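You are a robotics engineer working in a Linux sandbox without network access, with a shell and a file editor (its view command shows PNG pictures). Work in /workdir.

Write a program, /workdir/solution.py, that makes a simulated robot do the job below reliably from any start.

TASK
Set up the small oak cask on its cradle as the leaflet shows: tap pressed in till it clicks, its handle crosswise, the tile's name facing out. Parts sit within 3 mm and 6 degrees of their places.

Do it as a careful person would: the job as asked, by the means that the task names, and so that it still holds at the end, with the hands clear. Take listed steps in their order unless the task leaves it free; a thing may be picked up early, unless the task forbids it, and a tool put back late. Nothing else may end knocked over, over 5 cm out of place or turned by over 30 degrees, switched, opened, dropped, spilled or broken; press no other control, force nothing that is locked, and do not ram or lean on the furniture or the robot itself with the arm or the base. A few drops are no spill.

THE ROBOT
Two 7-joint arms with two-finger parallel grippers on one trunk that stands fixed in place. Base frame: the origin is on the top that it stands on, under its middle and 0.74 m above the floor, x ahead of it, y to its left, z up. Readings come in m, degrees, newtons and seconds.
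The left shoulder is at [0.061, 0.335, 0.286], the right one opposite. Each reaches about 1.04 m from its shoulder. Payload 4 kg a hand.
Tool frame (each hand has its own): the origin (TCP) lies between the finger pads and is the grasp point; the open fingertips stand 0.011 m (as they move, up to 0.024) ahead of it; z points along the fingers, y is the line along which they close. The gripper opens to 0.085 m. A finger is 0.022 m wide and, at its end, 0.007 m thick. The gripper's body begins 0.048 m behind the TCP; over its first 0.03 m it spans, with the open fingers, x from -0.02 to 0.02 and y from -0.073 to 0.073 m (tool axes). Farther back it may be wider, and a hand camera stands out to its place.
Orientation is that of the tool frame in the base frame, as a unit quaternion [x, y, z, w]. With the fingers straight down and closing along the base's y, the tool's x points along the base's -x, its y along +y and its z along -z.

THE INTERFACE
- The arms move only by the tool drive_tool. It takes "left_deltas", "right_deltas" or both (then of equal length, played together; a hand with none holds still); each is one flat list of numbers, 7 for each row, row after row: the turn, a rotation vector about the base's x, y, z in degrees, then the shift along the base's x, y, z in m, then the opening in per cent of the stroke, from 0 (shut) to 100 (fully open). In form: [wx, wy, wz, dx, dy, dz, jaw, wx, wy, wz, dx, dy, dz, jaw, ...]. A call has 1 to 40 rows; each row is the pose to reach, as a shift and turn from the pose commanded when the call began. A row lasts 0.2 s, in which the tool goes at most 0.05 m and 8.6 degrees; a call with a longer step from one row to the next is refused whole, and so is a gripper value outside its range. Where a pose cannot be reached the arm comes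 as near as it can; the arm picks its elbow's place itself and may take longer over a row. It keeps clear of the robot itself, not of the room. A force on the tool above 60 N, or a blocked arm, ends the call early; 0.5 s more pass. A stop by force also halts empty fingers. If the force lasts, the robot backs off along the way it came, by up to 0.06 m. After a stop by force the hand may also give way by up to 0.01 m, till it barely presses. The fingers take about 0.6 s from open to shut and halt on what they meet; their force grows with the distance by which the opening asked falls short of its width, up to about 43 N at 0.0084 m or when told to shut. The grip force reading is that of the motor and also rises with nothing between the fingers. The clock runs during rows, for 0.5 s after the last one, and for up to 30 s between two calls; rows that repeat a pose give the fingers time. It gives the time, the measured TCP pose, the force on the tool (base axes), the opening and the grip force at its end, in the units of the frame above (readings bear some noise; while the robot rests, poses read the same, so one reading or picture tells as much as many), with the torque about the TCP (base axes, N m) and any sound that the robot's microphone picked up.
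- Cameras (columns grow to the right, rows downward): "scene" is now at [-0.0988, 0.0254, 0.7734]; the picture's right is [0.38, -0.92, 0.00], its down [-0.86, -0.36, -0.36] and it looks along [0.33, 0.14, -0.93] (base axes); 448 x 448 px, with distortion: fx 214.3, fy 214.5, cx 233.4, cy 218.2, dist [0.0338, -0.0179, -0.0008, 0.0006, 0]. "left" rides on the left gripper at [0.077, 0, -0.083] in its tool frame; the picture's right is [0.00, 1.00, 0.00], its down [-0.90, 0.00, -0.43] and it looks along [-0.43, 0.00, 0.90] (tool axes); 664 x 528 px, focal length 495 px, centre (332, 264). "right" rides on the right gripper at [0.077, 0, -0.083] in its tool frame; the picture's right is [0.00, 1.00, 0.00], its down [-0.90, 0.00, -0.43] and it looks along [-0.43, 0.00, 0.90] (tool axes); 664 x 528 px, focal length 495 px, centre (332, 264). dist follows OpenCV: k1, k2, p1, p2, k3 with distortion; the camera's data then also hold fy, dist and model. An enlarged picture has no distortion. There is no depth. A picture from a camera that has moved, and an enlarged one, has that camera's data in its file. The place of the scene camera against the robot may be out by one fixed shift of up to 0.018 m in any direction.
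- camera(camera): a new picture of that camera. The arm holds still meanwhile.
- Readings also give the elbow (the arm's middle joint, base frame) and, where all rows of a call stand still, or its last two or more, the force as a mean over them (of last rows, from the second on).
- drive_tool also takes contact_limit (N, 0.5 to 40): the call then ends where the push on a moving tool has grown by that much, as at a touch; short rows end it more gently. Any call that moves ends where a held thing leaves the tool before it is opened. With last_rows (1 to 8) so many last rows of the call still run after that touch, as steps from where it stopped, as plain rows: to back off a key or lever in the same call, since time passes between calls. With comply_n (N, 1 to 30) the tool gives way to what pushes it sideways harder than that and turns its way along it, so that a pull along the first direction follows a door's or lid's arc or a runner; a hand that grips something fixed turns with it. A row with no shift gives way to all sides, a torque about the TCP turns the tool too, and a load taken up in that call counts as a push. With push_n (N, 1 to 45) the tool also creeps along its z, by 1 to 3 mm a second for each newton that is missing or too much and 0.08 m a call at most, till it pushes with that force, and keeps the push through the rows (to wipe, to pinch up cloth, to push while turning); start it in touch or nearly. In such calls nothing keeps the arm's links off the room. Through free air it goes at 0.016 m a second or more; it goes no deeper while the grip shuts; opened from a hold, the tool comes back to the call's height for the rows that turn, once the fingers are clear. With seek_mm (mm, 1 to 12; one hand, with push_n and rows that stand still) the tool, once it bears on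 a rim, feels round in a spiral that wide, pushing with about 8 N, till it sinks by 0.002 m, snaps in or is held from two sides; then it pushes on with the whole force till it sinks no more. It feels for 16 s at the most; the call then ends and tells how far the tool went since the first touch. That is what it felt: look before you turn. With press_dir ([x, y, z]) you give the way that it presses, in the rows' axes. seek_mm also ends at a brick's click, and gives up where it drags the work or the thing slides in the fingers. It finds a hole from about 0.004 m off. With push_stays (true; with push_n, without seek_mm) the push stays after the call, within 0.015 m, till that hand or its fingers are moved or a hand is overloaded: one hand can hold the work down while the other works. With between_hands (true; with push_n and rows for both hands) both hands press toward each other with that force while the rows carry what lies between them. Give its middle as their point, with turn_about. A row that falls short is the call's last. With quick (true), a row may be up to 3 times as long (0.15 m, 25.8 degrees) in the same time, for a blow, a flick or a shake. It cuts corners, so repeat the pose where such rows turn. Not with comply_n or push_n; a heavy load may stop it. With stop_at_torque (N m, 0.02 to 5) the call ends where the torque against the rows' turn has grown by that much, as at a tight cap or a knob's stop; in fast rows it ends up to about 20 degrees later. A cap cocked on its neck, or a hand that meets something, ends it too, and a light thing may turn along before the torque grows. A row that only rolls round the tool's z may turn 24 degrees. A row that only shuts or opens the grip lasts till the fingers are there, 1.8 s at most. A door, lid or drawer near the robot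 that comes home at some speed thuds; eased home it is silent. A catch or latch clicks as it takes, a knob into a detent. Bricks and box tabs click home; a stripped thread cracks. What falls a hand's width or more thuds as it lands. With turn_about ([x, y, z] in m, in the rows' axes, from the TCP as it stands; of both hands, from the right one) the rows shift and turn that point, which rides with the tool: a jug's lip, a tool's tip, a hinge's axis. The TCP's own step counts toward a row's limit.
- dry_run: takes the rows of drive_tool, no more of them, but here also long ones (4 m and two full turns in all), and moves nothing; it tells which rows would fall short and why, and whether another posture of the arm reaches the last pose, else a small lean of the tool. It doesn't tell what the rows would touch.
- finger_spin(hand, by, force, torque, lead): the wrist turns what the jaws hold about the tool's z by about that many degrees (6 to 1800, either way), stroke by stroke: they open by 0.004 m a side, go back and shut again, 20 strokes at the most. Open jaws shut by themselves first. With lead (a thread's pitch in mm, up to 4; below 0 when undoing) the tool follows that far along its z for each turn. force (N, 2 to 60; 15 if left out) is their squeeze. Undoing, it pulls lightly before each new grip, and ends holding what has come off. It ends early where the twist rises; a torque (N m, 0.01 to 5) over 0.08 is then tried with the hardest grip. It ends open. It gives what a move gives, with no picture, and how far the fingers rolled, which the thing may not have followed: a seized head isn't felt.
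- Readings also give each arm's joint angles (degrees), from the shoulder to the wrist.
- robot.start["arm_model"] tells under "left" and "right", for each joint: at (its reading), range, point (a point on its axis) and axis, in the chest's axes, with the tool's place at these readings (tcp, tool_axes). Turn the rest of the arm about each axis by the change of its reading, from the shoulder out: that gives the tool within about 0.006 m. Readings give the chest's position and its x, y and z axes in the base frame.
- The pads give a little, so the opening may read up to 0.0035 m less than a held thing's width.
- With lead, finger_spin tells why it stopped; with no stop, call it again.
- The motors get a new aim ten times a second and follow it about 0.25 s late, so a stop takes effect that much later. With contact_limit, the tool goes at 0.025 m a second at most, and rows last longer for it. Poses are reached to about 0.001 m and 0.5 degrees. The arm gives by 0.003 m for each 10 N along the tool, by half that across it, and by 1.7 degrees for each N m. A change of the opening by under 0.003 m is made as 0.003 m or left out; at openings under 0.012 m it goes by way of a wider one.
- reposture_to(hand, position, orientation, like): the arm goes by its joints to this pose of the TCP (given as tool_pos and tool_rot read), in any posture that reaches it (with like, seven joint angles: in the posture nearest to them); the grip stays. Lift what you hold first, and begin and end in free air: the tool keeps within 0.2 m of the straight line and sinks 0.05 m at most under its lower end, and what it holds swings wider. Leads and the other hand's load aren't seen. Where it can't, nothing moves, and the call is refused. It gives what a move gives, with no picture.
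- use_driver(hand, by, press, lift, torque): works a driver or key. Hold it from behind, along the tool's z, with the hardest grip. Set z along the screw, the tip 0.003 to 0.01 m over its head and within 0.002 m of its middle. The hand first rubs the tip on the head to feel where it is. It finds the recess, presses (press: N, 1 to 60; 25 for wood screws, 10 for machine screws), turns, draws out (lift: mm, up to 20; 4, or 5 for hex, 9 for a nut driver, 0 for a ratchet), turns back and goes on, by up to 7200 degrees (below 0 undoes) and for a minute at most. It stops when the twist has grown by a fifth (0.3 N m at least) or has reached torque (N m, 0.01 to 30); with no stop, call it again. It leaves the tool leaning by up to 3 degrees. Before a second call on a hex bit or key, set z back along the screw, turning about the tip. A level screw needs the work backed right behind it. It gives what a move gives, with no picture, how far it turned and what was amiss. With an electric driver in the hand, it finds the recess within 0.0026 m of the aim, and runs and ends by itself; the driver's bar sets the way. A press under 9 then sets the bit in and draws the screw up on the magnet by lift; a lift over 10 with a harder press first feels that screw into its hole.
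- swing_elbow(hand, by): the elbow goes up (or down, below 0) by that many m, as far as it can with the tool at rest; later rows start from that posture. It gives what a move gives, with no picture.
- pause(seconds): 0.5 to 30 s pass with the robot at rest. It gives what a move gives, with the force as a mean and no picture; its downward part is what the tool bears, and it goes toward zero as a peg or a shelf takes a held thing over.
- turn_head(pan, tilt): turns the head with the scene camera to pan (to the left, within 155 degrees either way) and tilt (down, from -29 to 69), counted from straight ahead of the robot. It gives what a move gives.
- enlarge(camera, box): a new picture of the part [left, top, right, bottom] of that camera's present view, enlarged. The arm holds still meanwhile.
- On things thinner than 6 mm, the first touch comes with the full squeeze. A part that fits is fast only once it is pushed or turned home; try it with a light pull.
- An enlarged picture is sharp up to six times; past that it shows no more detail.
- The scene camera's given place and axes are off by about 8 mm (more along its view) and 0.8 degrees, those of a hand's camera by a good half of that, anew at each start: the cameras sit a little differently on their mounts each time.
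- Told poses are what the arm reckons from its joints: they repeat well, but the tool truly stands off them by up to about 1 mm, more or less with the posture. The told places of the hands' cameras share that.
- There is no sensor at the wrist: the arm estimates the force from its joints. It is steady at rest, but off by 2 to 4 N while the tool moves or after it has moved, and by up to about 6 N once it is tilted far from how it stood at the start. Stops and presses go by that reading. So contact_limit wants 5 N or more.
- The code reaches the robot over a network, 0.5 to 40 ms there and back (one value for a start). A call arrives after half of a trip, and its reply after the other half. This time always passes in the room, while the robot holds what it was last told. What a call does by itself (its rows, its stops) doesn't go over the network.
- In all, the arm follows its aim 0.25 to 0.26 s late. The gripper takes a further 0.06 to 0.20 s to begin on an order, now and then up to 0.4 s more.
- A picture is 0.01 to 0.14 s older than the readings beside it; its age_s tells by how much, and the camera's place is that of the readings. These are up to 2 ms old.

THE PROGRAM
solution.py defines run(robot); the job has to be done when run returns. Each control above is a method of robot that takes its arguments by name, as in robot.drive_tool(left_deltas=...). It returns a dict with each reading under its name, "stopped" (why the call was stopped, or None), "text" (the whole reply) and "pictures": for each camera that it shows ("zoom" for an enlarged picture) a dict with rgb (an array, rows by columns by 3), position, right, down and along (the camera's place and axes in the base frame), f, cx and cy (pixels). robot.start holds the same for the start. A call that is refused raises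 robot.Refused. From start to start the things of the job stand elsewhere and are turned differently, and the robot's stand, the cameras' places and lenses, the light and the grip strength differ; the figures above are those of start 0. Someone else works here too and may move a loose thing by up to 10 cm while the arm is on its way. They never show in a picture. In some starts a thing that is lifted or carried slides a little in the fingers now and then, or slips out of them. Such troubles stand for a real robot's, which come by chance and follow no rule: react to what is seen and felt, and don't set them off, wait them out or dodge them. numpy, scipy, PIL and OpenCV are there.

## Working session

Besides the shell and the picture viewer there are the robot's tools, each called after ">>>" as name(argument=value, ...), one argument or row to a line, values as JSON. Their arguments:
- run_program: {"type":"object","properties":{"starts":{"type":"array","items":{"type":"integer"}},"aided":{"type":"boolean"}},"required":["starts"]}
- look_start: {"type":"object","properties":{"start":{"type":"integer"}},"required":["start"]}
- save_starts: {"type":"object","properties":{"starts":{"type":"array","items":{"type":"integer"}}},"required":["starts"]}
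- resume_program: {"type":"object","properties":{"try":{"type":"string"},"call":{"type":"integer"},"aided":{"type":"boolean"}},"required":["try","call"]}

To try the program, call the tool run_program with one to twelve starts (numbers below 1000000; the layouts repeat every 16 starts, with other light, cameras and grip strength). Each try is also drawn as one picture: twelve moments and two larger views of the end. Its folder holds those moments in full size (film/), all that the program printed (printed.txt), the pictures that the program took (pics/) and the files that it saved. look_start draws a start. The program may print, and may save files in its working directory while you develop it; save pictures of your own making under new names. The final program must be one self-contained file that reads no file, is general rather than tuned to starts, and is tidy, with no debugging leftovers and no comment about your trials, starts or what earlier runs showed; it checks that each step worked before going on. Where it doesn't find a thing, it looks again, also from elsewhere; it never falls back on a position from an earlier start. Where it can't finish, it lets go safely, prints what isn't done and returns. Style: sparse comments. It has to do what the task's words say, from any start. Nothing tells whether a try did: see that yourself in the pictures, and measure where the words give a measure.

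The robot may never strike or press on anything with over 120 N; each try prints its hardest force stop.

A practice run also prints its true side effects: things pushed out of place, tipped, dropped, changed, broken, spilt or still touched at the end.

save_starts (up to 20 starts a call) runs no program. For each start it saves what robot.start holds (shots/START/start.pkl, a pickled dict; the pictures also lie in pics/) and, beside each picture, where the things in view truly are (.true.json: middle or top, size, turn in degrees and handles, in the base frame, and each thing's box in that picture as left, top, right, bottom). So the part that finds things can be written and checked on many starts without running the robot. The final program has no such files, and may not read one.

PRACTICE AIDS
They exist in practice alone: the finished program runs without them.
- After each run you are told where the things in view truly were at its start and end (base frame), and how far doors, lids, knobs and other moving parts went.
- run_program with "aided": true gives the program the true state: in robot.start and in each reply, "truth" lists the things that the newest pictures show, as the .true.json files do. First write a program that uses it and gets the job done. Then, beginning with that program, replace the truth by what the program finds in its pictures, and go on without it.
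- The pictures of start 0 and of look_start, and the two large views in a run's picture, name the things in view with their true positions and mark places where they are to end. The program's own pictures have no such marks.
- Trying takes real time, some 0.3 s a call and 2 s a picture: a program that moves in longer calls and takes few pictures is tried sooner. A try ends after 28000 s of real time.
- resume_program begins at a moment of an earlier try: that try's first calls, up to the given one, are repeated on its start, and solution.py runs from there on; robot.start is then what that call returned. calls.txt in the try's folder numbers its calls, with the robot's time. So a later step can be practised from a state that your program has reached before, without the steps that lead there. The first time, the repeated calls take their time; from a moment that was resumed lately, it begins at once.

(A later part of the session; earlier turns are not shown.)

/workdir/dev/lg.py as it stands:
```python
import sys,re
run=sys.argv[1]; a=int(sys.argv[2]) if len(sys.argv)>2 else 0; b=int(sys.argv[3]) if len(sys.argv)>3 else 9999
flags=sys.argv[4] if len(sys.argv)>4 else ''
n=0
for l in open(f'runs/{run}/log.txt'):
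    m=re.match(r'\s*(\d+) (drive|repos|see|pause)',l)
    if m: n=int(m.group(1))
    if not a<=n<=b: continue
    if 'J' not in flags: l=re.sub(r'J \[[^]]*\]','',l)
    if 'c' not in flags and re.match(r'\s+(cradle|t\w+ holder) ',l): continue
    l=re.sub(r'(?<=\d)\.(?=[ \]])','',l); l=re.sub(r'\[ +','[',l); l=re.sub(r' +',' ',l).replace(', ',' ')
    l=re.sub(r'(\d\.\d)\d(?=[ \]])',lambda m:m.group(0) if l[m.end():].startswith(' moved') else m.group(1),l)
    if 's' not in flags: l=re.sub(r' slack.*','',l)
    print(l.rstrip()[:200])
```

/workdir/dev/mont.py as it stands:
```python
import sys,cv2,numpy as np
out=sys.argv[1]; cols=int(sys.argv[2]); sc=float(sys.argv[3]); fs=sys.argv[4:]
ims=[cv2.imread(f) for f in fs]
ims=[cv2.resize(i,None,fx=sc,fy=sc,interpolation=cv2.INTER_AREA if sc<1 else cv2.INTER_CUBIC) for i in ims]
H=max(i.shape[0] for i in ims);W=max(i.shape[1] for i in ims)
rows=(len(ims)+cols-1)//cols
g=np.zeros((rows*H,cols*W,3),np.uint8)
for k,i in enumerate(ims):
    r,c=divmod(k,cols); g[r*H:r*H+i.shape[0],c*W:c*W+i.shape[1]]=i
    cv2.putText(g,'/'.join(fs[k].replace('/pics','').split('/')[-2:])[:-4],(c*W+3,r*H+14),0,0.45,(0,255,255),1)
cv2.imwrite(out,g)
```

>>> run_program(
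  starts=[57,58,59,60,61,62,63,64,65,71,72,46],
)

```text
start 57: the program ran to its end; ended at 331 s after 125 calls; force stops 0; side effects: none; picture: runs/028_start57/film.png
truly, at the start (base frame, m): cask cradle middle [0.306, 0.153, 0.042], turned 90.0 degrees; name tile middle [0.113, -0.098, 0.034], turned 86.0 degrees; drip cup middle [0.36, -0.033, 0.015], turned 127.0 degrees; small oak cask middle [0.078, 0.158, 0.074], turned -178.0 degrees; tap handle middle [0.3, 0.492, 0.032], turned 115.0 degrees; vent peg middle [0.119, -0.024, 0.033], turned 86.0 degrees; wooden tap middle [0.334, 0.417, 0.028], turned -155.0 degrees; tap holder middle [0.308, 0.474, 0.012], turned 115.0 degrees; tile holder middle [0.115, -0.068, 0.012], turned 86.0 degrees; cask chock middle [0.078, 0.158, 0.02], turned 92.0 degrees
truly, at the end (base frame, m): cask cradle middle [0.306, 0.153, 0.042], turned 90.0 degrees; name tile middle [0.372, 0.121, 0.034], turned 89.0 degrees; drip cup middle [0.285, 0.237, 0.027], turned 127.0 degrees; small oak cask middle [0.079, 0.135, 0.074], turned -178.0 degrees; tap handle middle [0.3, 0.492, 0.032], turned 115.0 degrees; cask bung middle [0.277, 0.542, 0.031], turned 115.0 degrees; vent peg middle [0.119, -0.024, 0.033], turned 86.0 degrees; wooden tap middle [0.334, 0.417, 0.028], turned -155.0 degrees; tap holder middle [0.308, 0.474, 0.012], turned 115.0 degrees; tile holder middle [0.115, -0.068, 0.012], turned 86.0 degrees
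Trying again: the right hand was stopped on its way.
Trying again: the cask is not where it was expected.
Trying again: the cask is not where it was expected.
Trying again: the cask is not where it was expected.
Gave up, since the cask is not where it was expected. Not done: the cask, the tap, the handle, centring the cask, the bung, the vent peg, the last check.

start 58: the program ran to its end; ended at 897 s after 422 calls; force stops 0; side effects: none; picture: runs/028_start58/film.png
truly, at the start (base frame, m): cask cradle middle [0.306, 0.153, 0.042], turned 90.0 degrees; name tile middle [0.148, -0.173, 0.034], turned 110.0 degrees; drip cup middle [0.351, -0.119, 0.015], turned 103.0 degrees; small oak cask middle [0.103, 0.151, 0.074], turned -163.0 degrees; tap handle middle [0.262, 0.435, 0.032], turned 125.0 degrees; cask bung middle [0.231, 0.48, 0.031], turned 125.0 degrees; vent peg middle [0.122, -0.102, 0.033], turned 110.0 degrees; wooden tap middle [0.309, 0.367, 0.028], turned -145.0 degrees; tap holder middle [0.273, 0.418, 0.012], turned 125.0 degrees; tile holder middle [0.137, -0.145, 0.012], turned 110.0 degrees; cask chock middle [0.103, 0.151, 0.02], turned 107.0 degrees
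truly, at the end (base frame, m): cask cradle middle [0.306, 0.151, 0.042], turned 90.0 degrees; name tile middle [0.373, 0.118, 0.034], turned 91.0 degrees; drip cup middle [0.285, 0.235, 0.027], turned 104.0 degrees; small oak cask middle [0.285, 0.119, 0.118], turned -180.0 degrees; tap handle middle [0.285, 0.235, 0.109], turned 89.0 degrees; cask bung middle [0.284, 0.118, 0.181], turned 120.0 degrees; vent peg middle [0.284, 0.118, 0.199], turned 121.0 degrees; wooden tap middle [0.284, 0.208, 0.084], turned -180.0 degrees; tap holder middle [0.275, 0.418, 0.012], turned 123.0 degrees; tile holder middle [0.137, -0.145, 0.012], turned 110.0 degrees
Trying again: the bung is not where it was expected.
Trying again: the bung is not where it was expected.
Trying again: the bung is not where it was expected.
The cask is set up.

start 59: the program ran to its end; ended at 1094 s after 510 calls; force stops 0; side effects: none; picture: runs/028_start59/film.png
truly, at the start (base frame, m): cask cradle middle [0.306, 0.253, 0.042], turned 90.0 degrees; name tile middle [0.136, -0.074, 0.034], turned 96.0 degrees; drip cup middle [0.24, -0.05, 0.015], turned 96.0 degrees; small oak cask middle [0.135, 0.167, 0.074], turned 174.0 degrees; tap handle middle [0.267, 0.602, 0.032], turned 109.0 degrees; wooden tap middle [0.294, 0.524, 0.028], turned -161.0 degrees; tap holder middle [0.274, 0.583, 0.012], turned 109.0 degrees; cask chock middle [0.135, 0.167, 0.02], turned 84.0 degrees; tile holder middle [0.133, -0.044, 0.012], turned 96.0 degrees
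truly, at the end (base frame, m): cask cradle middle [0.306, 0.251, 0.042], turned 90.0 degrees; name tile middle [0.373, 0.219, 0.034], turned 90.0 degrees; drip cup middle [0.285, 0.335, 0.027], turned 98.0 degrees; small oak cask middle [0.285, 0.22, 0.118], turned -180.0 degrees; tap handle middle [0.284, 0.335, 0.109], turned 90.0 degrees; cask bung middle [0.286, 0.219, 0.181], turned 120.0 degrees; wooden tap middle [0.285, 0.308, 0.085], turned -180.0 degrees; tap holder middle [0.273, 0.583, 0.012], turned 108.0 degrees; tile holder middle [0.133, -0.044, 0.012], turned 96.0 degrees
Trying again: the cup is not where it was expected.
Trying again: the bung is not where it was expected.
Trying again: the bung is not where it was expected.
Trying again: the bung is not where it was expected.
Trying again: the bung is not where it was expected.
Gave up, since the bung is not where it was expected. Not done: the last check.

start 60: the program ran to its end; ended at 853 s after 410 calls; force stops 0; side effects: none; picture: runs/028_start60/film.png
truly, at the start (base frame, m): cask cradle middle [0.306, 0.153, 0.042], turned 90.0 degrees; name tile middle [0.206, -0.163, 0.034], turned 115.0 degrees; drip cup middle [0.38, -0.083, 0.015], turned 124.0 degrees; small oak cask middle [0.124, 0.184, 0.074], turned 178.0 degrees; tap handle middle [0.273, 0.486, 0.032], turned 59.0 degrees; cask bung middle [0.301, 0.533, 0.031], turned 59.0 degrees; vent peg middle [0.175, -0.095, 0.033], turned 115.0 degrees; wooden tap middle [0.231, 0.415, 0.028], turned 149.0 degrees; tile holder middle [0.193, -0.136, 0.012], turned 115.0 degrees; tap holder middle [0.263, 0.469, 0.012], turned 59.0 degrees; cask chock middle [0.124, 0.184, 0.02], turned 88.0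 degrees
truly, at the end (base frame, m): cask cradle middle [0.305, 0.152, 0.042], turned 90.0 degrees; name tile middle [0.373, 0.119, 0.034], turned 90.0 degrees; drip cup middle [0.285, 0.236, 0.027], turned 123.0 degrees; small oak cask middle [0.284, 0.12, 0.118], turned 180.0 degrees; tap handle middle [0.284, 0.236, 0.109], turned 90.0 degrees; cask bung middle [0.284, 0.119, 0.181], turned 60.0 degrees; vent peg middle [0.285, 0.119, 0.199], turned 119.0 degrees; wooden tap middle [0.284, 0.209, 0.084], turned 180.0 degrees; tap holder middle [0.263, 0.469, 0.012], turned 59.0 degrees; tile holder middle [0.193, -0.136, 0.012], turned 115.0 degrees
Trying again: the bung is not where it was expected.
Trying again: the bung is not where it was expected.
Trying again: the bung is not where it was expected.
The cask is set up.

start 61: the program ran to its end; ended at 1056 s after 504 calls; force stops 0; side effects: none; picture: runs/028_start61/film.png
truly, at the start (base frame, m): cask cradle middle [0.306, 0.153, 0.042], turned 90.0 degrees; name tile middle [0.121, -0.105, 0.034], turned 67.0 degrees; drip cup middle [0.377, -0.094, 0.015], turned 102.0 degrees; small oak cask middle [0.072, 0.163, 0.074], turned -176.0 degrees; tap handle middle [0.282, 0.439, 0.032], turned 95.0 degrees; cask bung middle [0.277, 0.494, 0.031], turned 95.0 degrees; wooden tap middle [0.29, 0.357, 0.028], turned -175.0 degrees; tap holder middle [0.284, 0.42, 0.012], turned 95.0 degrees; tile holder middle [0.132, -0.078, 0.012], turned 67.0 degrees; cask chock middle [0.072, 0.163, 0.02], turned 94.0 degrees
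truly, at the end (base frame, m): cask cradle middle [0.307, 0.15, 0.042], turned 90.0 degrees; name tile middle [0.375, 0.118, 0.034], turned 90.0 degrees; drip cup middle [0.286, 0.234, 0.027], turned 102.0 degrees; small oak cask middle [0.286, 0.119, 0.118], turned -180.0 degrees; tap handle middle [0.286, 0.235, 0.109], turned 90.0 degrees; cask bung middle [0.286, 0.118, 0.183], turned 90.0 degrees; vent peg middle [0.286, 0.118, 0.201], turned 60.0 degrees; wooden tap middle [0.286, 0.207, 0.084], turned -180.0 degrees; tap holder middle [0.284, 0.42, 0.012], turned 95.0 degrees; tile holder middle [0.132, -0.078, 0.012], turned 67.0 degrees
Trying again: the bung is not where it was expected.
Trying again: the bung is not where it was expected.
Trying again: the bung is not where it was expected.
Trying again: the bung is not where it was expected.
Gave up, since the bung is not where it was expected. Not done: the last check.

start 62: the program ran to its end; ended at 922 s after 431 calls; force stops 0; side effects: none; picture: runs/028_start62/film.png
truly, at the start (base frame, m): cask cradle middle [0.306, 0.153, 0.042], turned 90.0 degrees; name tile middle [0.106, -0.126, 0.034], turned 84.0 degrees; drip cup middle [0.347, -0.029, 0.015], turned 117.0 degrees; small oak cask middle [0.121, 0.162, 0.074], turned 162.0 degrees; tap handle middle [0.235, 0.466, 0.032], turned 111.0 degrees; cask bung middle [0.216, 0.517, 0.031], turned 111.0 degrees; wooden tap middle [0.264, 0.389, 0.028], turned -159.0 degrees; tap holder middle [0.242, 0.447, 0.012], turned 111.0 degrees; tile holder middle [0.109, -0.096, 0.012], turned 84.0 degrees; cask chock middle [0.121, 0.162, 0.02], turned 72.0 degrees
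truly, at the end (base frame, m): cask cradle middle [0.306, 0.151, 0.042], turned 90.0 degrees; name tile middle [0.373, 0.119, 0.034], turned 90.0 degrees; drip cup middle [0.285, 0.235, 0.027], turned 119.0 degrees; small oak cask middle [0.285, 0.119, 0.118], turned -180.0 degrees; tap handle middle [0.284, 0.236, 0.109], turned 90.0 degrees; cask bung middle [0.285, 0.119, 0.181], turned 120.0 degrees; vent peg middle [0.285, 0.12, 0.2], turned 90.0 degrees; wooden tap middle [0.285, 0.208, 0.084], turned -180.0 degrees; tap holder middle [0.242, 0.447, 0.012], turned 111.0 degrees; tile holder middle [0.109, -0.096, 0.012], turned 84.0 degrees
Trying again: the bung is not where it was expected.
Trying again: the bung is not where it was expected.
Trying again: the bung is not where it was expected.
The cask is set up.

start 63: the program ran to its end; ended at 892 s after 432 calls; force stops 0; side effects: none; picture: runs/028_start63/film.png
truly, at the start (base frame, m): cask cradle middle [0.306, 0.252, 0.042], turned 90.0 degrees; name tile middle [0.132, -0.07, 0.034], turned 95.0 degrees; drip cup middle [0.225, 0.01, 0.015], turned 67.0 degrees; small oak cask middle [0.11, 0.17, 0.074], turned 158.0 degrees; tap handle middle [0.32, 0.534, 0.032], turned 70.0 degrees; cask bung middle [0.339, 0.586, 0.031], turned 70.0 degrees; vent peg middle [0.125, 0.005, 0.033], turned 95.0 degrees; wooden tap middle [0.292, 0.457, 0.028], turned 160.0 degrees; tap holder middle [0.313, 0.516, 0.012], turned 70.0 degrees; tile holder middle [0.129, -0.04, 0.012], turned 95.0 degrees; cask chock middle [0.11, 0.17, 0.02], turned 68.0 degrees
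truly, at the end (base frame, m): cask cradle middle [0.306, 0.251, 0.042], turned 90.0 degrees; name tile middle [0.373, 0.219, 0.034], turned 90.0 degrees; drip cup middle [0.286, 0.335, 0.027], turned 68.0 degrees; small oak cask middle [0.285, 0.22, 0.118], turned 180.0 degrees; tap handle middle [0.285, 0.336, 0.108], turned 90.0 degrees; cask bung middle [0.286, 0.219, 0.181], turned 60.0 degrees; vent peg middle [0.286, 0.219, 0.199], turned 90.0 degrees; wooden tap middle [0.286, 0.308, 0.084], turned 180.0 degrees; tap holder middle [0.313, 0.515, 0.012], turned 70.0 degrees; tile holder middle [0.129, -0.04, 0.012], turned 95.0 degrees
Trying again: the bung is not where it was expected.
Trying again: the bung is not where it was expected.
Trying again: the bung is not where it was expected.
The cask is set up.

start 64: the program ran to its end; ended at 194 s after 80 calls; force stops 0; side effects: none; picture: runs/028_start64/film.png
truly, at the start (base frame, m): cask cradle middle [0.256, 0.152, 0.042], turned 90.0 degrees; name tile middle [0.155, -0.102, 0.034], turned 103.0 degrees; drip cup middle [0.268, -0.156, 0.015], turned 95.0 degrees; small oak cask middle [0.086, 0.16, 0.074], turned 174.0 degrees; tap handle middle [0.243, 0.448, 0.032], turned 107.0 degrees; cask bung middle [0.227, 0.5, 0.031], turned 107.0 degrees; vent peg middle [0.138, -0.029, 0.033], turned 103.0 degrees; wooden tap middle [0.268, 0.369, 0.028], turned -163.0 degrees; tap holder middle [0.249, 0.429, 0.012], turned 107.0 degrees; tile holder middle [0.148, -0.073, 0.012], turned 103.0 degrees
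truly, at the end (base frame, m): cask cradle middle [0.256, 0.153, 0.042], turned 90.0 degrees; name tile middle [0.323, 0.12, 0.034], turned 90.0 degrees; drip cup middle [0.221, -0.238, 0.015], turned 90.0 degrees; small oak cask middle [0.086, 0.16, 0.074], turned 174.0 degrees; tap handle middle [0.243, 0.448, 0.032], turned 107.0 degrees; cask bung middle [0.227, 0.5, 0.031], turned 107.0 degrees; vent peg middle [0.138, -0.029, 0.033], turned 103.0 degrees; wooden tap middle [0.268, 0.369, 0.028], turned -163.0 degrees; tap holder middle [0.249, 0.429, 0.012], turned 107.0 degrees; tile holder middle [0.148, -0.073, 0.012], turned 103.0 degrees
Trying again: the cup is not where it was expected.
Trying again: the cradle is not where it was expected.
Trying again: the right hand was stopped on its way.
Trying again: the right hand was stopped on its way.
Gave up, since the right hand was stopped on its way. Not done: the cup, the cask, the tap, the handle, centring the cask, the bung, the vent peg, the last check.

start 65: the program ran to its end; ended at 644 s after 332 calls; force stops 0; side effects: none; picture: runs/028_start65/film.png
truly, at the start (base frame, m): cask cradle middle [0.356, 0.203, 0.042], turned 90.0 degrees; name tile middle [0.147, -0.108, 0.034], turned 58.0 degrees; drip cup middle [0.377, -0.094, 0.015], turned 62.0 degrees; small oak cask middle [0.159, 0.125, 0.074], turned -167.0 degrees; tap handle middle [0.323, 0.578, 0.032], turned 110.0 degrees; cask bung middle [0.304, 0.629, 0.031], turned 110.0 degrees; vent peg middle [0.187, -0.045, 0.033], turned 58.0 degrees; wooden tap middle [0.352, 0.5, 0.028], turned -160.0 degrees; tap holder middle [0.33, 0.559, 0.012], turned 110.0 degrees; cask chock middle [0.159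, 0.125, 0.02], turned 103.0 degrees; tile holder middle [0.163, -0.083, 0.012], turned 58.0 degrees
truly, at the end (base frame, m): cask cradle middle [0.356, 0.202, 0.042], turned 90.0 degrees; name tile middle [0.423, 0.17, 0.034], turned 90.0 degrees; drip cup middle [0.334, 0.285, 0.027], turned 62.0 degrees; small oak cask middle [0.335, 0.171, 0.118], turned 180.0 degrees; tap handle middle [0.335, 0.287, 0.108], turned 89.0 degrees; cask bung middle [0.335, 0.17, 0.181], turned 120.0 degrees; vent peg middle [0.335, 0.17, 0.2], turned 60.0 degrees; wooden tap middle [0.335, 0.26, 0.084], turned 180.0 degrees; tap holder middle [0.33, 0.559, 0.012], turned 110.0 degrees; tile holder middle [0.163, -0.083, 0.012], turned 58.0 degrees
Trying again: the bung is not where it was expected.
The cask is set up.

start 71: the program ran to its end; ended at 503 s after 256 calls; force stops 0; side effects: none; picture: runs/028_start71/film.png
truly, at the start (base frame, m): cask cradle middle [0.256, 0.202, 0.042], turned 90.0 degrees; name tile middle [0.167, -0.083, 0.034], turned 88.0 degrees; drip cup middle [0.304, -0.044, 0.015], turned 69.0 degrees; small oak cask middle [0.053, 0.16, 0.074], turned -159.0 degrees; tap handle middle [0.198, 0.466, 0.032], turned 127.0 degrees; cask bung middle [0.165, 0.51, 0.031], turned 127.0 degrees; vent peg middle [0.169, -0.008, 0.033], turned 88.0 degrees; wooden tap middle [0.248, 0.4, 0.028], turned -143.0 degrees; tile holder middle [0.168, -0.053, 0.012], turned 88.0 degrees; tap holder middle [0.21, 0.45, 0.012], turned 127.0 degrees
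truly, at the end (base frame, m): cask cradle middle [0.256, 0.203, 0.042], turned 90.0 degrees; name tile middle [0.324, 0.17, 0.034], turned 90.0 degrees; drip cup middle [0.236, 0.286, 0.027], turned 70.0 degrees; small oak cask middle [0.235, 0.171, 0.118], turned 180.0 degrees; tap handle middle [0.235, 0.287, 0.108], turned 90.0 degrees; cask bung middle [0.235, 0.171, 0.181], turned 120.0 degrees; vent peg middle [0.235, 0.171, 0.199], turned 90.0 degrees; wooden tap middle [0.235, 0.26, 0.084], turned 180.0 degrees; tap holder middle [0.21, 0.45, 0.012], turned 127.0 degrees; tile holder middle [0.168, -0.053, 0.012], turned 88.0 degrees
The cask is set up.

start 72: the program ran to its end; ended at 756 s after 357 calls; force stops 0; side effects: none; picture: runs/028_start72/film.png
truly, at the start (base frame, m): cask cradle middle [0.256, 0.102, 0.042], turned 90.0 degrees; name tile middle [0.128, -0.191, 0.034], turned 74.0 degrees; drip cup middle [0.297, -0.136, 0.015], turned 106.0 degrees; small oak cask middle [0.061, 0.172, 0.074], turned -158.0 degrees; tap handle middle [0.274, 0.403, 0.032], turned 128.0 degrees; cask bung middle [0.241, 0.447, 0.031], turned 128.0 degrees; vent peg middle [0.149, -0.119, 0.033], turned 74.0 degrees; wooden tap middle [0.325, 0.338, 0.028], turned -142.0 degrees; tile holder middle [0.137, -0.162, 0.012], turned 74.0 degrees; tap holder middle [0.286, 0.387, 0.012], turned 128.0 degrees
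truly, at the end (base frame, m): cask cradle middle [0.256, 0.102, 0.042], turned 90.0 degrees; name tile middle [0.322, 0.068, 0.034], turned 90.0 degrees; drip cup middle [0.235, 0.186, 0.027], turned 111.0 degrees; small oak cask middle [0.234, 0.07, 0.118], turned 180.0 degrees; tap handle middle [0.236, 0.186, 0.108], turned -89.0 degrees; cask bung middle [0.235, 0.07, 0.181], turned 120.0 degrees; vent peg middle [0.236, 0.071, 0.2], turned 64.0 degrees; wooden tap middle [0.234, 0.159, 0.084], turned 180.0 degrees; tap holder middle [0.286, 0.387, 0.012], turned 128.0 degrees; tile holder middle [0.137, -0.162, 0.012], turned 74.0 degrees
Trying again: the bung is not where it was expected.
Trying again: the bung is not where it was expected.
The cask is set up.

start 46: the program ran to its end; ended at 652 s after 319 calls; force stops 0; side effects: none; picture: runs/028_start46/film.png
truly, at the start (base frame, m): cask cradle middle [0.306, 0.153, 0.042], turned 90.0 degrees; name tile middle [0.106, -0.126, 0.034], turned 84.0 degrees; drip cup middle [0.347, -0.029, 0.015], turned 117.0 degrees; small oak cask middle [0.121, 0.162, 0.074], turned 162.0 degrees; tap handle middle [0.235, 0.466, 0.032], turned 111.0 degrees; cask bung middle [0.216, 0.517, 0.031], turned 111.0 degrees; wooden tap middle [0.264, 0.389, 0.028], turned -159.0 degrees; tap holder middle [0.242, 0.447, 0.012], turned 111.0 degrees; cask chock middle [0.121, 0.162, 0.02], turned 72.0 degrees; tile holder middle [0.109, -0.096, 0.012], turned 84.0 degrees
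truly, at the end (base frame, m): cask cradle middle [0.306, 0.153, 0.042], turned 90.0 degrees; name tile middle [0.374, 0.12, 0.034], turned 91.0 degrees; drip cup middle [0.286, 0.237, 0.027], turned 120.0 degrees; small oak cask middle [0.285, 0.121, 0.118], turned -180.0 degrees; tap handle middle [0.285, 0.238, 0.108], turned 90.0 degrees; cask bung middle [0.285, 0.121, 0.181], turned 120.0 degrees; vent peg middle [0.286, 0.122, 0.2], turned 90.0 degrees; wooden tap middle [0.285, 0.21, 0.084], turned -180.0 degrees; tap holder middle [0.242, 0.447, 0.012], turned 111.0 degrees; tile holder middle [0.109, -0.096, 0.012], turned 84.0 degrees
Trying again: the bung is not where it was expected.
The cask is set up.
```

```bash
cd /workdir && grep -nE "^(==|!!|PRINT)" runs/028_start46/log.txt | tail -32 | cut -d: -f2 | tr '\n' ';'; echo; n=$(grep -B12 -m1 "PRINT Trying" runs/028_start46/log.txt | grep -oE "^[0-9]+ see" | tail -1 | cut -d' ' -f1); python3 dev/lg.py 028_start46 $n $((n+8)) | cut -c1-130;  python3 dev/lg.py 028_start64 38 75 | grep -v "^==" | cut -c1-170 | head -50; python3 dev/mont.py dev/m.png 3 0.7 runs/028_start46/v$n.jpg $(ls runs/028_start64/v*.jpg | tail -2)
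```

```text
== hold_down  135;== press_home handle 135;== centre_cask  144;== inspect cask 144;== inspect cask 160;== inspect cask 171;== inspect cask 182;== fit_part bung 193;== take bung 193;== plan bung 193;== set_in bung 202;== press_home bung 212;== fit_part vent peg 224;== take vent peg 226;== plan vent peg 226;== set_in vent peg 234;== press_home vent peg 244;== check_all  253;== centre_cask  253;== inspect cask 253;== inspect cask 264;== inspect cask 275;== inspect cask 286;!! TROUBLE in check_all the bung is not where it was expected;PRINT Trying again;== recover bung 298;== find_again bung 300;== check_all  303;== centre_cask  303;== inspect cask 303;== inspect cask 313;PRINT The cask is set up.;
298 see l
 tile 0.95 moved [-1.5 0.0 -1.3 0.4 0.2 0.2] seat [-0.1 -0.1 0.0 0.3 -0.2 0.8 ]
 cup 0.85 moved [0.5 -0.4 -0.7 -0.0 -0.2 0.0] seat [0.3 0.0 0.0 -0.3 -0.0 0 ]
 cask 0.71 moved [0.1 -0.3 -0.0 0.0 0.2 0.0] seat [-0.0 1.1 -0.0 0.1 -0.2 0.0]
 tap 0.88 moved [-0.0 0.0 0.1 -0.4 -0.3 -0.0] seat [-0.2 0.0 0.2 -0 -0.2 -0.3]
 handle 0.88 moved [-0.2 0.5 -0.6 0.8 -0.1 -0.4] seat [-0.3 0.0 0.2 -0.2 -0.4 0.0]
 bung 0.00 moved [-0.3 -0.0 -0.1 -1.5 -1.1 0.0] seat [-0 -0 0 0 0 0]
 vent peg 0.00 moved [-0.2 -0.0 -0.2 -2.3 -5.3 0.0] seat [0 -0 0 -0 0 -0]
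!! TROUBLE in check_all the bung is not where it was expected
PRINT Trying again: the bung is not where it was expected.
== recover bung 298
 299 drive l [284 217.1 290.2] F [0.4 0.3 -0.2] [-0.3 0.7 0.1] w 0.0 g 34.4
 300 repos l [360.3 640.3 299.8] F [0.9 -1.4 0.5] [-0.2 0.6 0.1] w 0.0 g 33.3
== find_again bung 300
 301 repos r [251.2 121.8 312.1] F [0.9 -1.4 0.5] [1.2 1.0 -1.1] w 32.8 g 0.0
302 see r
302 see r
 cask 0.93 moved [-0.3 -0.1 0.5 0.2 -0 -0.0] seat [-0.3 0.0 0.5 0.2 -0 -0.0]
302 see r
 cask 0.93 moved [-0.0 -0.0 0.0 -0.0 0.4 -0.0] seat [-0.4 -0.0 0.5 0.2 0.4 -0.0]
 bung 1.00 moved [0.1 -0.6 0.1 1.0 0.6 -0 ] seat [0.3 -0.3 0.1 0.6 0.8 0 ]
 303 repos r [399.7 -249.6 299.9] F [1.1 -1.1 0.5] [-0.2 1.2 -0.3] w 32.8 g 0.1
== check_all 303
== centre_cask 303
== inspect cask 303
 304 drive l [360.3 640.1 299.7] F [0.8 -1.3 0.4] [-0.2 1.4 -0.4] w 85.2 g 0.0
 305 repos l [407 170.2 289.8] F [-0.2 1.2 -1.0] [-0.2 1.1 -0.3] w 85.2 g 0.1
306 see l
 cask 0.98 moved [0.1 1.1 -1.2 -0.0 0.3 0.0] seat [0.2 0.0 -0.7 0.1 0.7 -0.0]
 38 drive r [315 114 290.4] F [1.1 1.7 0.5] [0.0 1.0 -0.1] w 21.6 g 0.0
 39 repos r [276.8 -140.1 289.9] F [1.2 1.6 0.5] [-0.4 -0.4 0.8] w 21.6 g 0.0
 40 drive r [277.4 -141.2 76.6] F [1.2 1.7 0.6] [-0.2 0.8 0.0] w 21.6 g 0.0
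41 see r
 cup 0.02 moved [0 0 0 0 0 0]
!! TROUBLE in take the cup is not where it was expected
!! TROUBLE in fit_part the cup is not where it was expected
PRINT Trying again: the cup is not where it was expected.
 42 drive r [277.4 -141.3 290 ] F [1.3 1.8 0.5] [-0.3 -0.8 -0.2] w 21.6 g 0.0
 43 repos r [399.9 -250.3 299.9] F [1.3 1.7 0.7] [-1.0 1.2 -0.6] w 21.6 g 0.1
 44 repos r [234.2 -155.3 311.9] F [1.1 1.6 0.6] [-1.0 0.0 0.5] w 21.6 g 0.1
45 see r
 cup 0.00 moved [0 0 0 0 0 0]
45 see r
 cup 0.00 moved [-0.1 0.0 0 0 -0 0.0] seat [0 0 0 0 0 0]
45 see r
 cup 0.86 moved [-0.0 0.4 -0 -0 -0 -0 ]
 46 repos r [400.1 -250 299.7] F [1.2 1.6 0.6] [-0.3 1.6 -0.9] w 21.6 g 0.0
 plan: side 30.0 60.0 lean 15.0 roll 0.0
 47 repos r [236 -228.4 290.2] F [1.1 1.5 0.6] [-1.0 -0.4 -0.3] w 21.6 g 0.2
 48 drive r [237.4 -228.1 75.8] F [1.2 1.7 0.6] [-0.6 0.7 1.0] w 21.6 g 0.1
49 see r
 cup 0.84 moved [-0.1 -0.0 0 0 -0 0 ]
 50 drive r [234.7 -231 61.9] F [1.1 1.5 0.4] [-0.6 0.0 0.5] w 75.2 g 0.2
 51 drive r [226.5 -235.2 28 ] F [1.1 1.5 0.6] [-1.3 -0.1 1.2] w 75.2 g 0.1
52 see r
 cup 0.77 moved [0.2 0.2 0.0 0.0 -0 0 ]
 53 drive r [226 -235.6 27.9] F [1.0 1.5 0.5] [-1.1 0.3 0.6] w 53.6 g 43.4
 54 drive r [226.3 -235.2 53.4] F [1.1 1.4 0.5] [-1.3 0.5 -0.7] w 53.6 g 43.7
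 55 drive r [238.1 240 73.2] F [1.1 1.5 0.4] [-0.5 1.7 -0.7] w 53.6 g 43.7
56 see r
 cup 0.82 moved [1.0 0.2 0.8 0.1 -0.3 0.0] inhand [3 0.0 27.6]
 57 drive r [237.5 240.2 50.1] F [1.1 1.5 0.3] [-1.0 0.9 0.5] w 53.6 g 43.5
58 see r
 cup 0.84 moved [-0.1 -0.1 0.2 -0.0 0.0 -0.0] inhand [3.0 0.0 27.5]
 59 drive r [237.6 239.9 73.3] F [1.1 1.6 0.5] [0.3 -0.5 0.0] w 53.6 g 43.5
!! TROUBLE in set_in the cradle is not where it was expected
!! TROUBLE in fit_part the cradle is not where it was expected
PRINT Trying again: the cradle is not where it was expected.
 60 drive r [206.8 148 288.9] F [1.1 1.5 0.4] [-0.5 0.8 -0.4] w 53.6 g 43.5
 61 repos r [399.7 -250.1 300.3] F [1.2 1.5 0.3] [-0.8 0.6 0.2] w 53.6 g 43.7
 62 repos r [200.2 120.9 311.7] F [1.3 1.5 0.3] [-0.8 -0.2 -0.2] w 53.6 g 44.1
63 see r
 64 repos r [399.8 -249.8 299.9] F [1.2 1.5 0.4] [-0.2 0.7 -0.7] w 53.6 g 43.2
REFUSED reposture_to right it found no way there; nothing moved
 65 drive r [241.6 225.1 289.2] F [1.3 1.4 0.4] [-1.2 -0.8 -0.8] w 53.6 g 43.7 right hand out of reach approached as far as the arm can: row 17 (row 17: joint 6 at its en
!! TROUBLE in fit_part the right hand was stopped on its way
PRINT Trying again: the right hand was stopped on its way.
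 66 repos r [399.7 -250.2 299.8] F [1.3 1.4 0.3] [-0.8 0.5 -0.5] w 53.6 g 43.5
REFUSED reposture_to right it found no way there; nothing moved
```

View /workdir/dev/m.png

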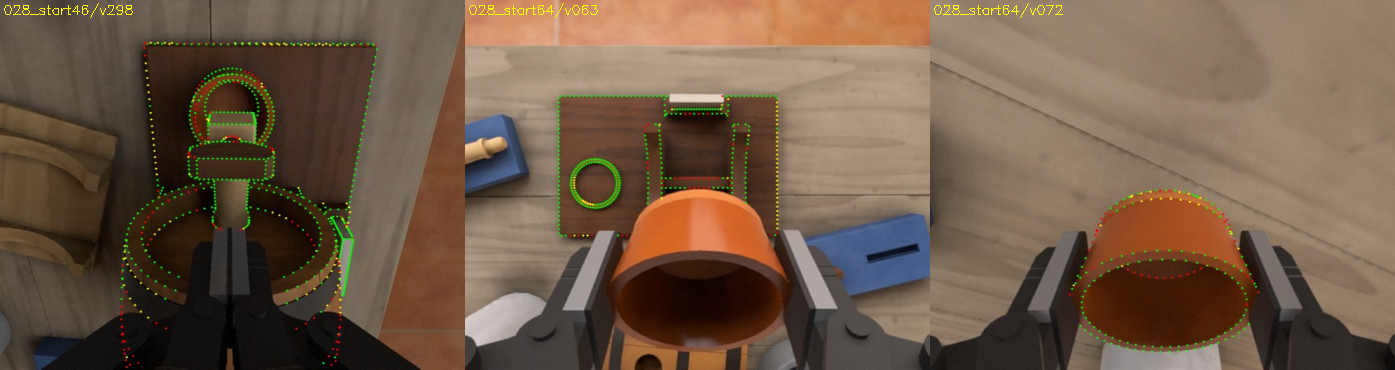

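```bash
cd /workdir && python3 dev/lg.py 028_start46 144 172 | grep -v "^==" | cut -c1-120 | head -34; python3 dev/lg.py 028_start57 56 80 | grep -v "^==" | cut -c1-170 | head -36; python3 dev/mont.py dev/m.png 3 0.7 $(ls runs/028_start57/v0[6-7]*.jpg | head -6)
```

```text
144 see l
 cask 0.84 moved [0.0 0.5 0.0 -0.0 -0.0 0.0] seat [0.1 2.5 0.0 0.1 -0.5 0.0]
 tap 0.82 moved [-0.8 0.0 -0.3 0.2 -0.5 -0.0] seat [0.1 0.0 0.0 0.2 0.1 -0.3 ]
 handle 0.90 moved [0.2 -0.2 -0.2 -0.4 -0.0 0.2] seat [-0.0 -0.4 1.0 -0.6 0.0 0.4]
 145 drive r [284.4 85.8 184.2] F [-0.8 -0.3 -1.8] [0.8 3.2 30.0] w 68.3 g 24.8
 146 drive r [284.3 85.2 184.5] F [-0.8 -0.3 -1.5] [3.0 2.4 16.0] w 67.7 g 22.1
 147 drive r [283.4 84.3 190.5] F [-0.8 -0.1 -1.6] [-0.1 1.1 -2.1] w 63.6 g 0.0 STOP stopped in row 4 (right hand): the 
 148 drive r [283.6 85 290.1] F [-0.8 0.0 -1.8] [1.1 1.0 -0.6] w 63.6 g 0.0
 149 repos r [399.4 -249.9 299.8] F [-1.0 -0.3 -1.7] [1.2 1.6 -0.9] w 63.6 g 0.0
 150 drive l [284.6 244 191.1] F [-0.8 -0.2 -1.7] [1.3 1.6 -0.7] w 85.2 g 0.1
 151 drive l [284.7 243.9 290.7] F [-1.4 -1.0 -0.9] [1.4 1.5 -0.7] w 85.2 g 0.0
 152 repos l [407 171.9 289.6] F [-2.0 1.3 -1.1] [1.4 1.6 -0.8] w 85.2 g 0.0
153 see l
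 cask 0.98 moved [-0.3 -0.4 -0.2 0.1 1.2 0.0] seat [0.1 2.2 -0.1 0.2 0.6 0.0]
 154 drive l [406.9 172.1 289.8] F [-2.1 1.4 -1.1] [1.4 1.6 -0.7] w 0.0 g 36.5
 155 repos l [285.1 218.2 290 ] F [-0.7 0.4 0.2] [1.3 1.5 -0.7] w 0.0 g 36.4
 156 drive l [284 218.8 221.9] F [-0.8 -0.6 0.3] [1.3 1.6 -0.9] w 0.0 g 37.3
157 see l
 cask 0.72 moved [0.0 0.3 0.2 -0.0 -1.0 -0.0] seat [0.1 2.9 0.0 0.2 -0.4 0.0]
 158 drive l [284.6 218.9 183.3] F [-0.7 -0.6 0.3] [1.4 1.5 -0.8] w 0.0 g 37.1
 159 drive l [283.7 211.9 183.6] F [-0.6 3.9 -0.1] [1.4 1.6 -0.7] w 0.0 g 37.2
 160 drive l [285.1 218.1 182.6] F [-1.2 -1.3 0.1] [1.3 1.5 -0.8] w 0.0 g 36.4
 161 drive l [285.1 218.1 182.6] F [-1.2 -1.1 0.3] [1.3 1.6 -0.8] w 84.8 g 0.0
 162 drive l [284.3 218.4 290.8] F [-0.5 0.8 -0.2] [1.4 1.5 -0.8] w 84.8 g 0.1
 163 repos l [406.4 171.1 289.8] F [-1.6 -0.3 -1.5] [1.2 1.6 -0.7] w 84.8 g 0.1
164 see l
 cask 0.98 moved [-0.1 -1.2 -0.2 -0.0 1.0 0.0] seat [0.1 1.4 -0.1 0.1 0.5 0.0]
 165 drive l [406.3 171.2 289.8] F [-1.5 -0.1 -1.3] [1.4 1.5 -0.8] w 0.0 g 36.6
 166 repos l [285 217.7 290.5] F [0.3 0.0 1.3] [1.3 1.5 -0.8] w 0.0 g 36.8
 167 drive l [283.8 217.8 221.7] F [-0.4 -0.9 0.2] [1.2 1.5 -0.7] w 0.0 g 37.8
168 see l
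 cask 0.74 moved [0.2 0.0 0.2 -0.0 -1.2 -0.0] seat [0.0 1.3 0.0 0.0 -0.7 0.0]
 169 drive l [284.6 217.3 182 ] F [-1.2 -0.4 0.3] [1.2 1.4 -0.7] w 0.0 g 37.4
 170 drive l [284.4 212 182.7] F [0.2 4.3 0.5] [1.2 1.5 -0.6] w 0.0 g 37.1
 56 drive r [284.2 234.8 79.2] F [0.5 0.2 1.0] [-1.6 0.1 -0.7] w 24.0 g 0.0
 57 drive r [274.5 210 289 ] F [0.6 0.3 1.0] [-1.5 -0.8 1.7] w 24.0 g 0.0
 58 repos r [292.3 27.9 292.6] F [0.6 0.2 1.1] [3.6 -2.8 1.8] w 24.0 g 0.1
 59 repos l [344.1 285.4 297.6] F [-0.6 0.7 0.2] [3.5 -2.7 1.8] w 85.2 g 0.0
 60 drive r [100.7 42.5 197.8] F [0.0 -0.1 0.1] [4.2 -0.7 0.9] w 24.0 g 0.1
61 see r
 cask 0.70 moved [0.1 0.2 0 -0.0 0.0 -0.2]
 62 drive r [90.4 43.6 123.5] F [0.1 -0.1 0.1] [4.4 -1.5 0.7] w 24.0 g 0.0
63 see r
 cask 0.74 moved [-0.6 0.4 0 -0.0 0 0.3]
 64 drive r [89.3 66.6 123.6] F [0.1 -0.2 0.1] [4.1 -3.0 1.4] w 24.0 g 0.1
65 see r
 cask 0.78 moved [1.0 0.3 0 -0.0 0 -0.3]
 66 drive r [89.7 67.1 123.3] F [0.1 -0.2 0.1] [3.2 -0.9 1.6] w 10.0 g 50.2
 67 drive r [89.9 66.7 152.6] F [0.1 -0.2 0.1] [2.5 -0.8 -4.2] w 8.8 g 50.5
 68 drive r [89.4 60.2 198.1] F [0.1 -0.1 0.1] [3.9 -2.5 -0.9] w 0.0 g 39.4 STOP stopped in row 4 (right hand): the held thing left the tool; the commanded pose is now th
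!! TROUBLE in carry_cask the right hand was stopped on its way
 69 drive r [89.4 60.2 198 ] F [0.1 -0.2 0.2] [4.1 -2.1 0.8] w 24.0 g 0.2
 70 drive r [90.7 30.4 200.3] F [0.2 -0.2 0.1] [2.8 0.0 0.7] w 24.0 g 0.0
!! TROUBLE in seat_cask the right hand was stopped on its way
PRINT Trying again: the right hand was stopped on its way.
 71 repos l [359.9 640.7 300.2] F [1.7 1.0 0.2] [2.8 0.0 0.7] w 85.2 g 0.0
 72 drive r [91.7 30.9 247.4] F [1.7 1.1 0.2] [3.5 -0.9 1.7] w 24.0 g 0.0 right hand out of reach approached as far as the arm can: row 3 (row 3: joint 4 at its end (1 is
 73 repos r [399.8 -250.1 299.9] F [1.7 1.1 0.2] [-1.4 1.3 1.7] w 24.0 g 0.0
 74 repos r [45.3 149.4 312.3] F [1.7 1.0 0.2] [1.0 1.5 -1.0] w 24.0 g 0.2
75 see r
75 see r
 cask 0.14 moved [0.3 -0.1 -0.0 0 -0 0.0] seat [0 0 0 0 0 0]
75 see r
 cask 0.23 moved [0.1 0.1 -0 0 -0 0.0] seat [0 0 0 0 0 0]
75 see r
 cask 0.77 moved [-0.1 1.1 0 -0.0 -0 -0.1]
 76 repos r [400.1 -249.8 300.3] F [1.7 1.1 0.3] [0.2 1.1 1.3] w 24.0 g 0.1
 slew 35
 77 drive r [400.1 -249.6 300.1] F [1.7 1.1 0.2] [0.1 1.2 1.4] w 24.0 g 0.0
 78 repos r [296.1 28.2 292.3] F [1.8 1.1 0.2] [3.6 0.0 2.3] w 24.0 g 0.2
```

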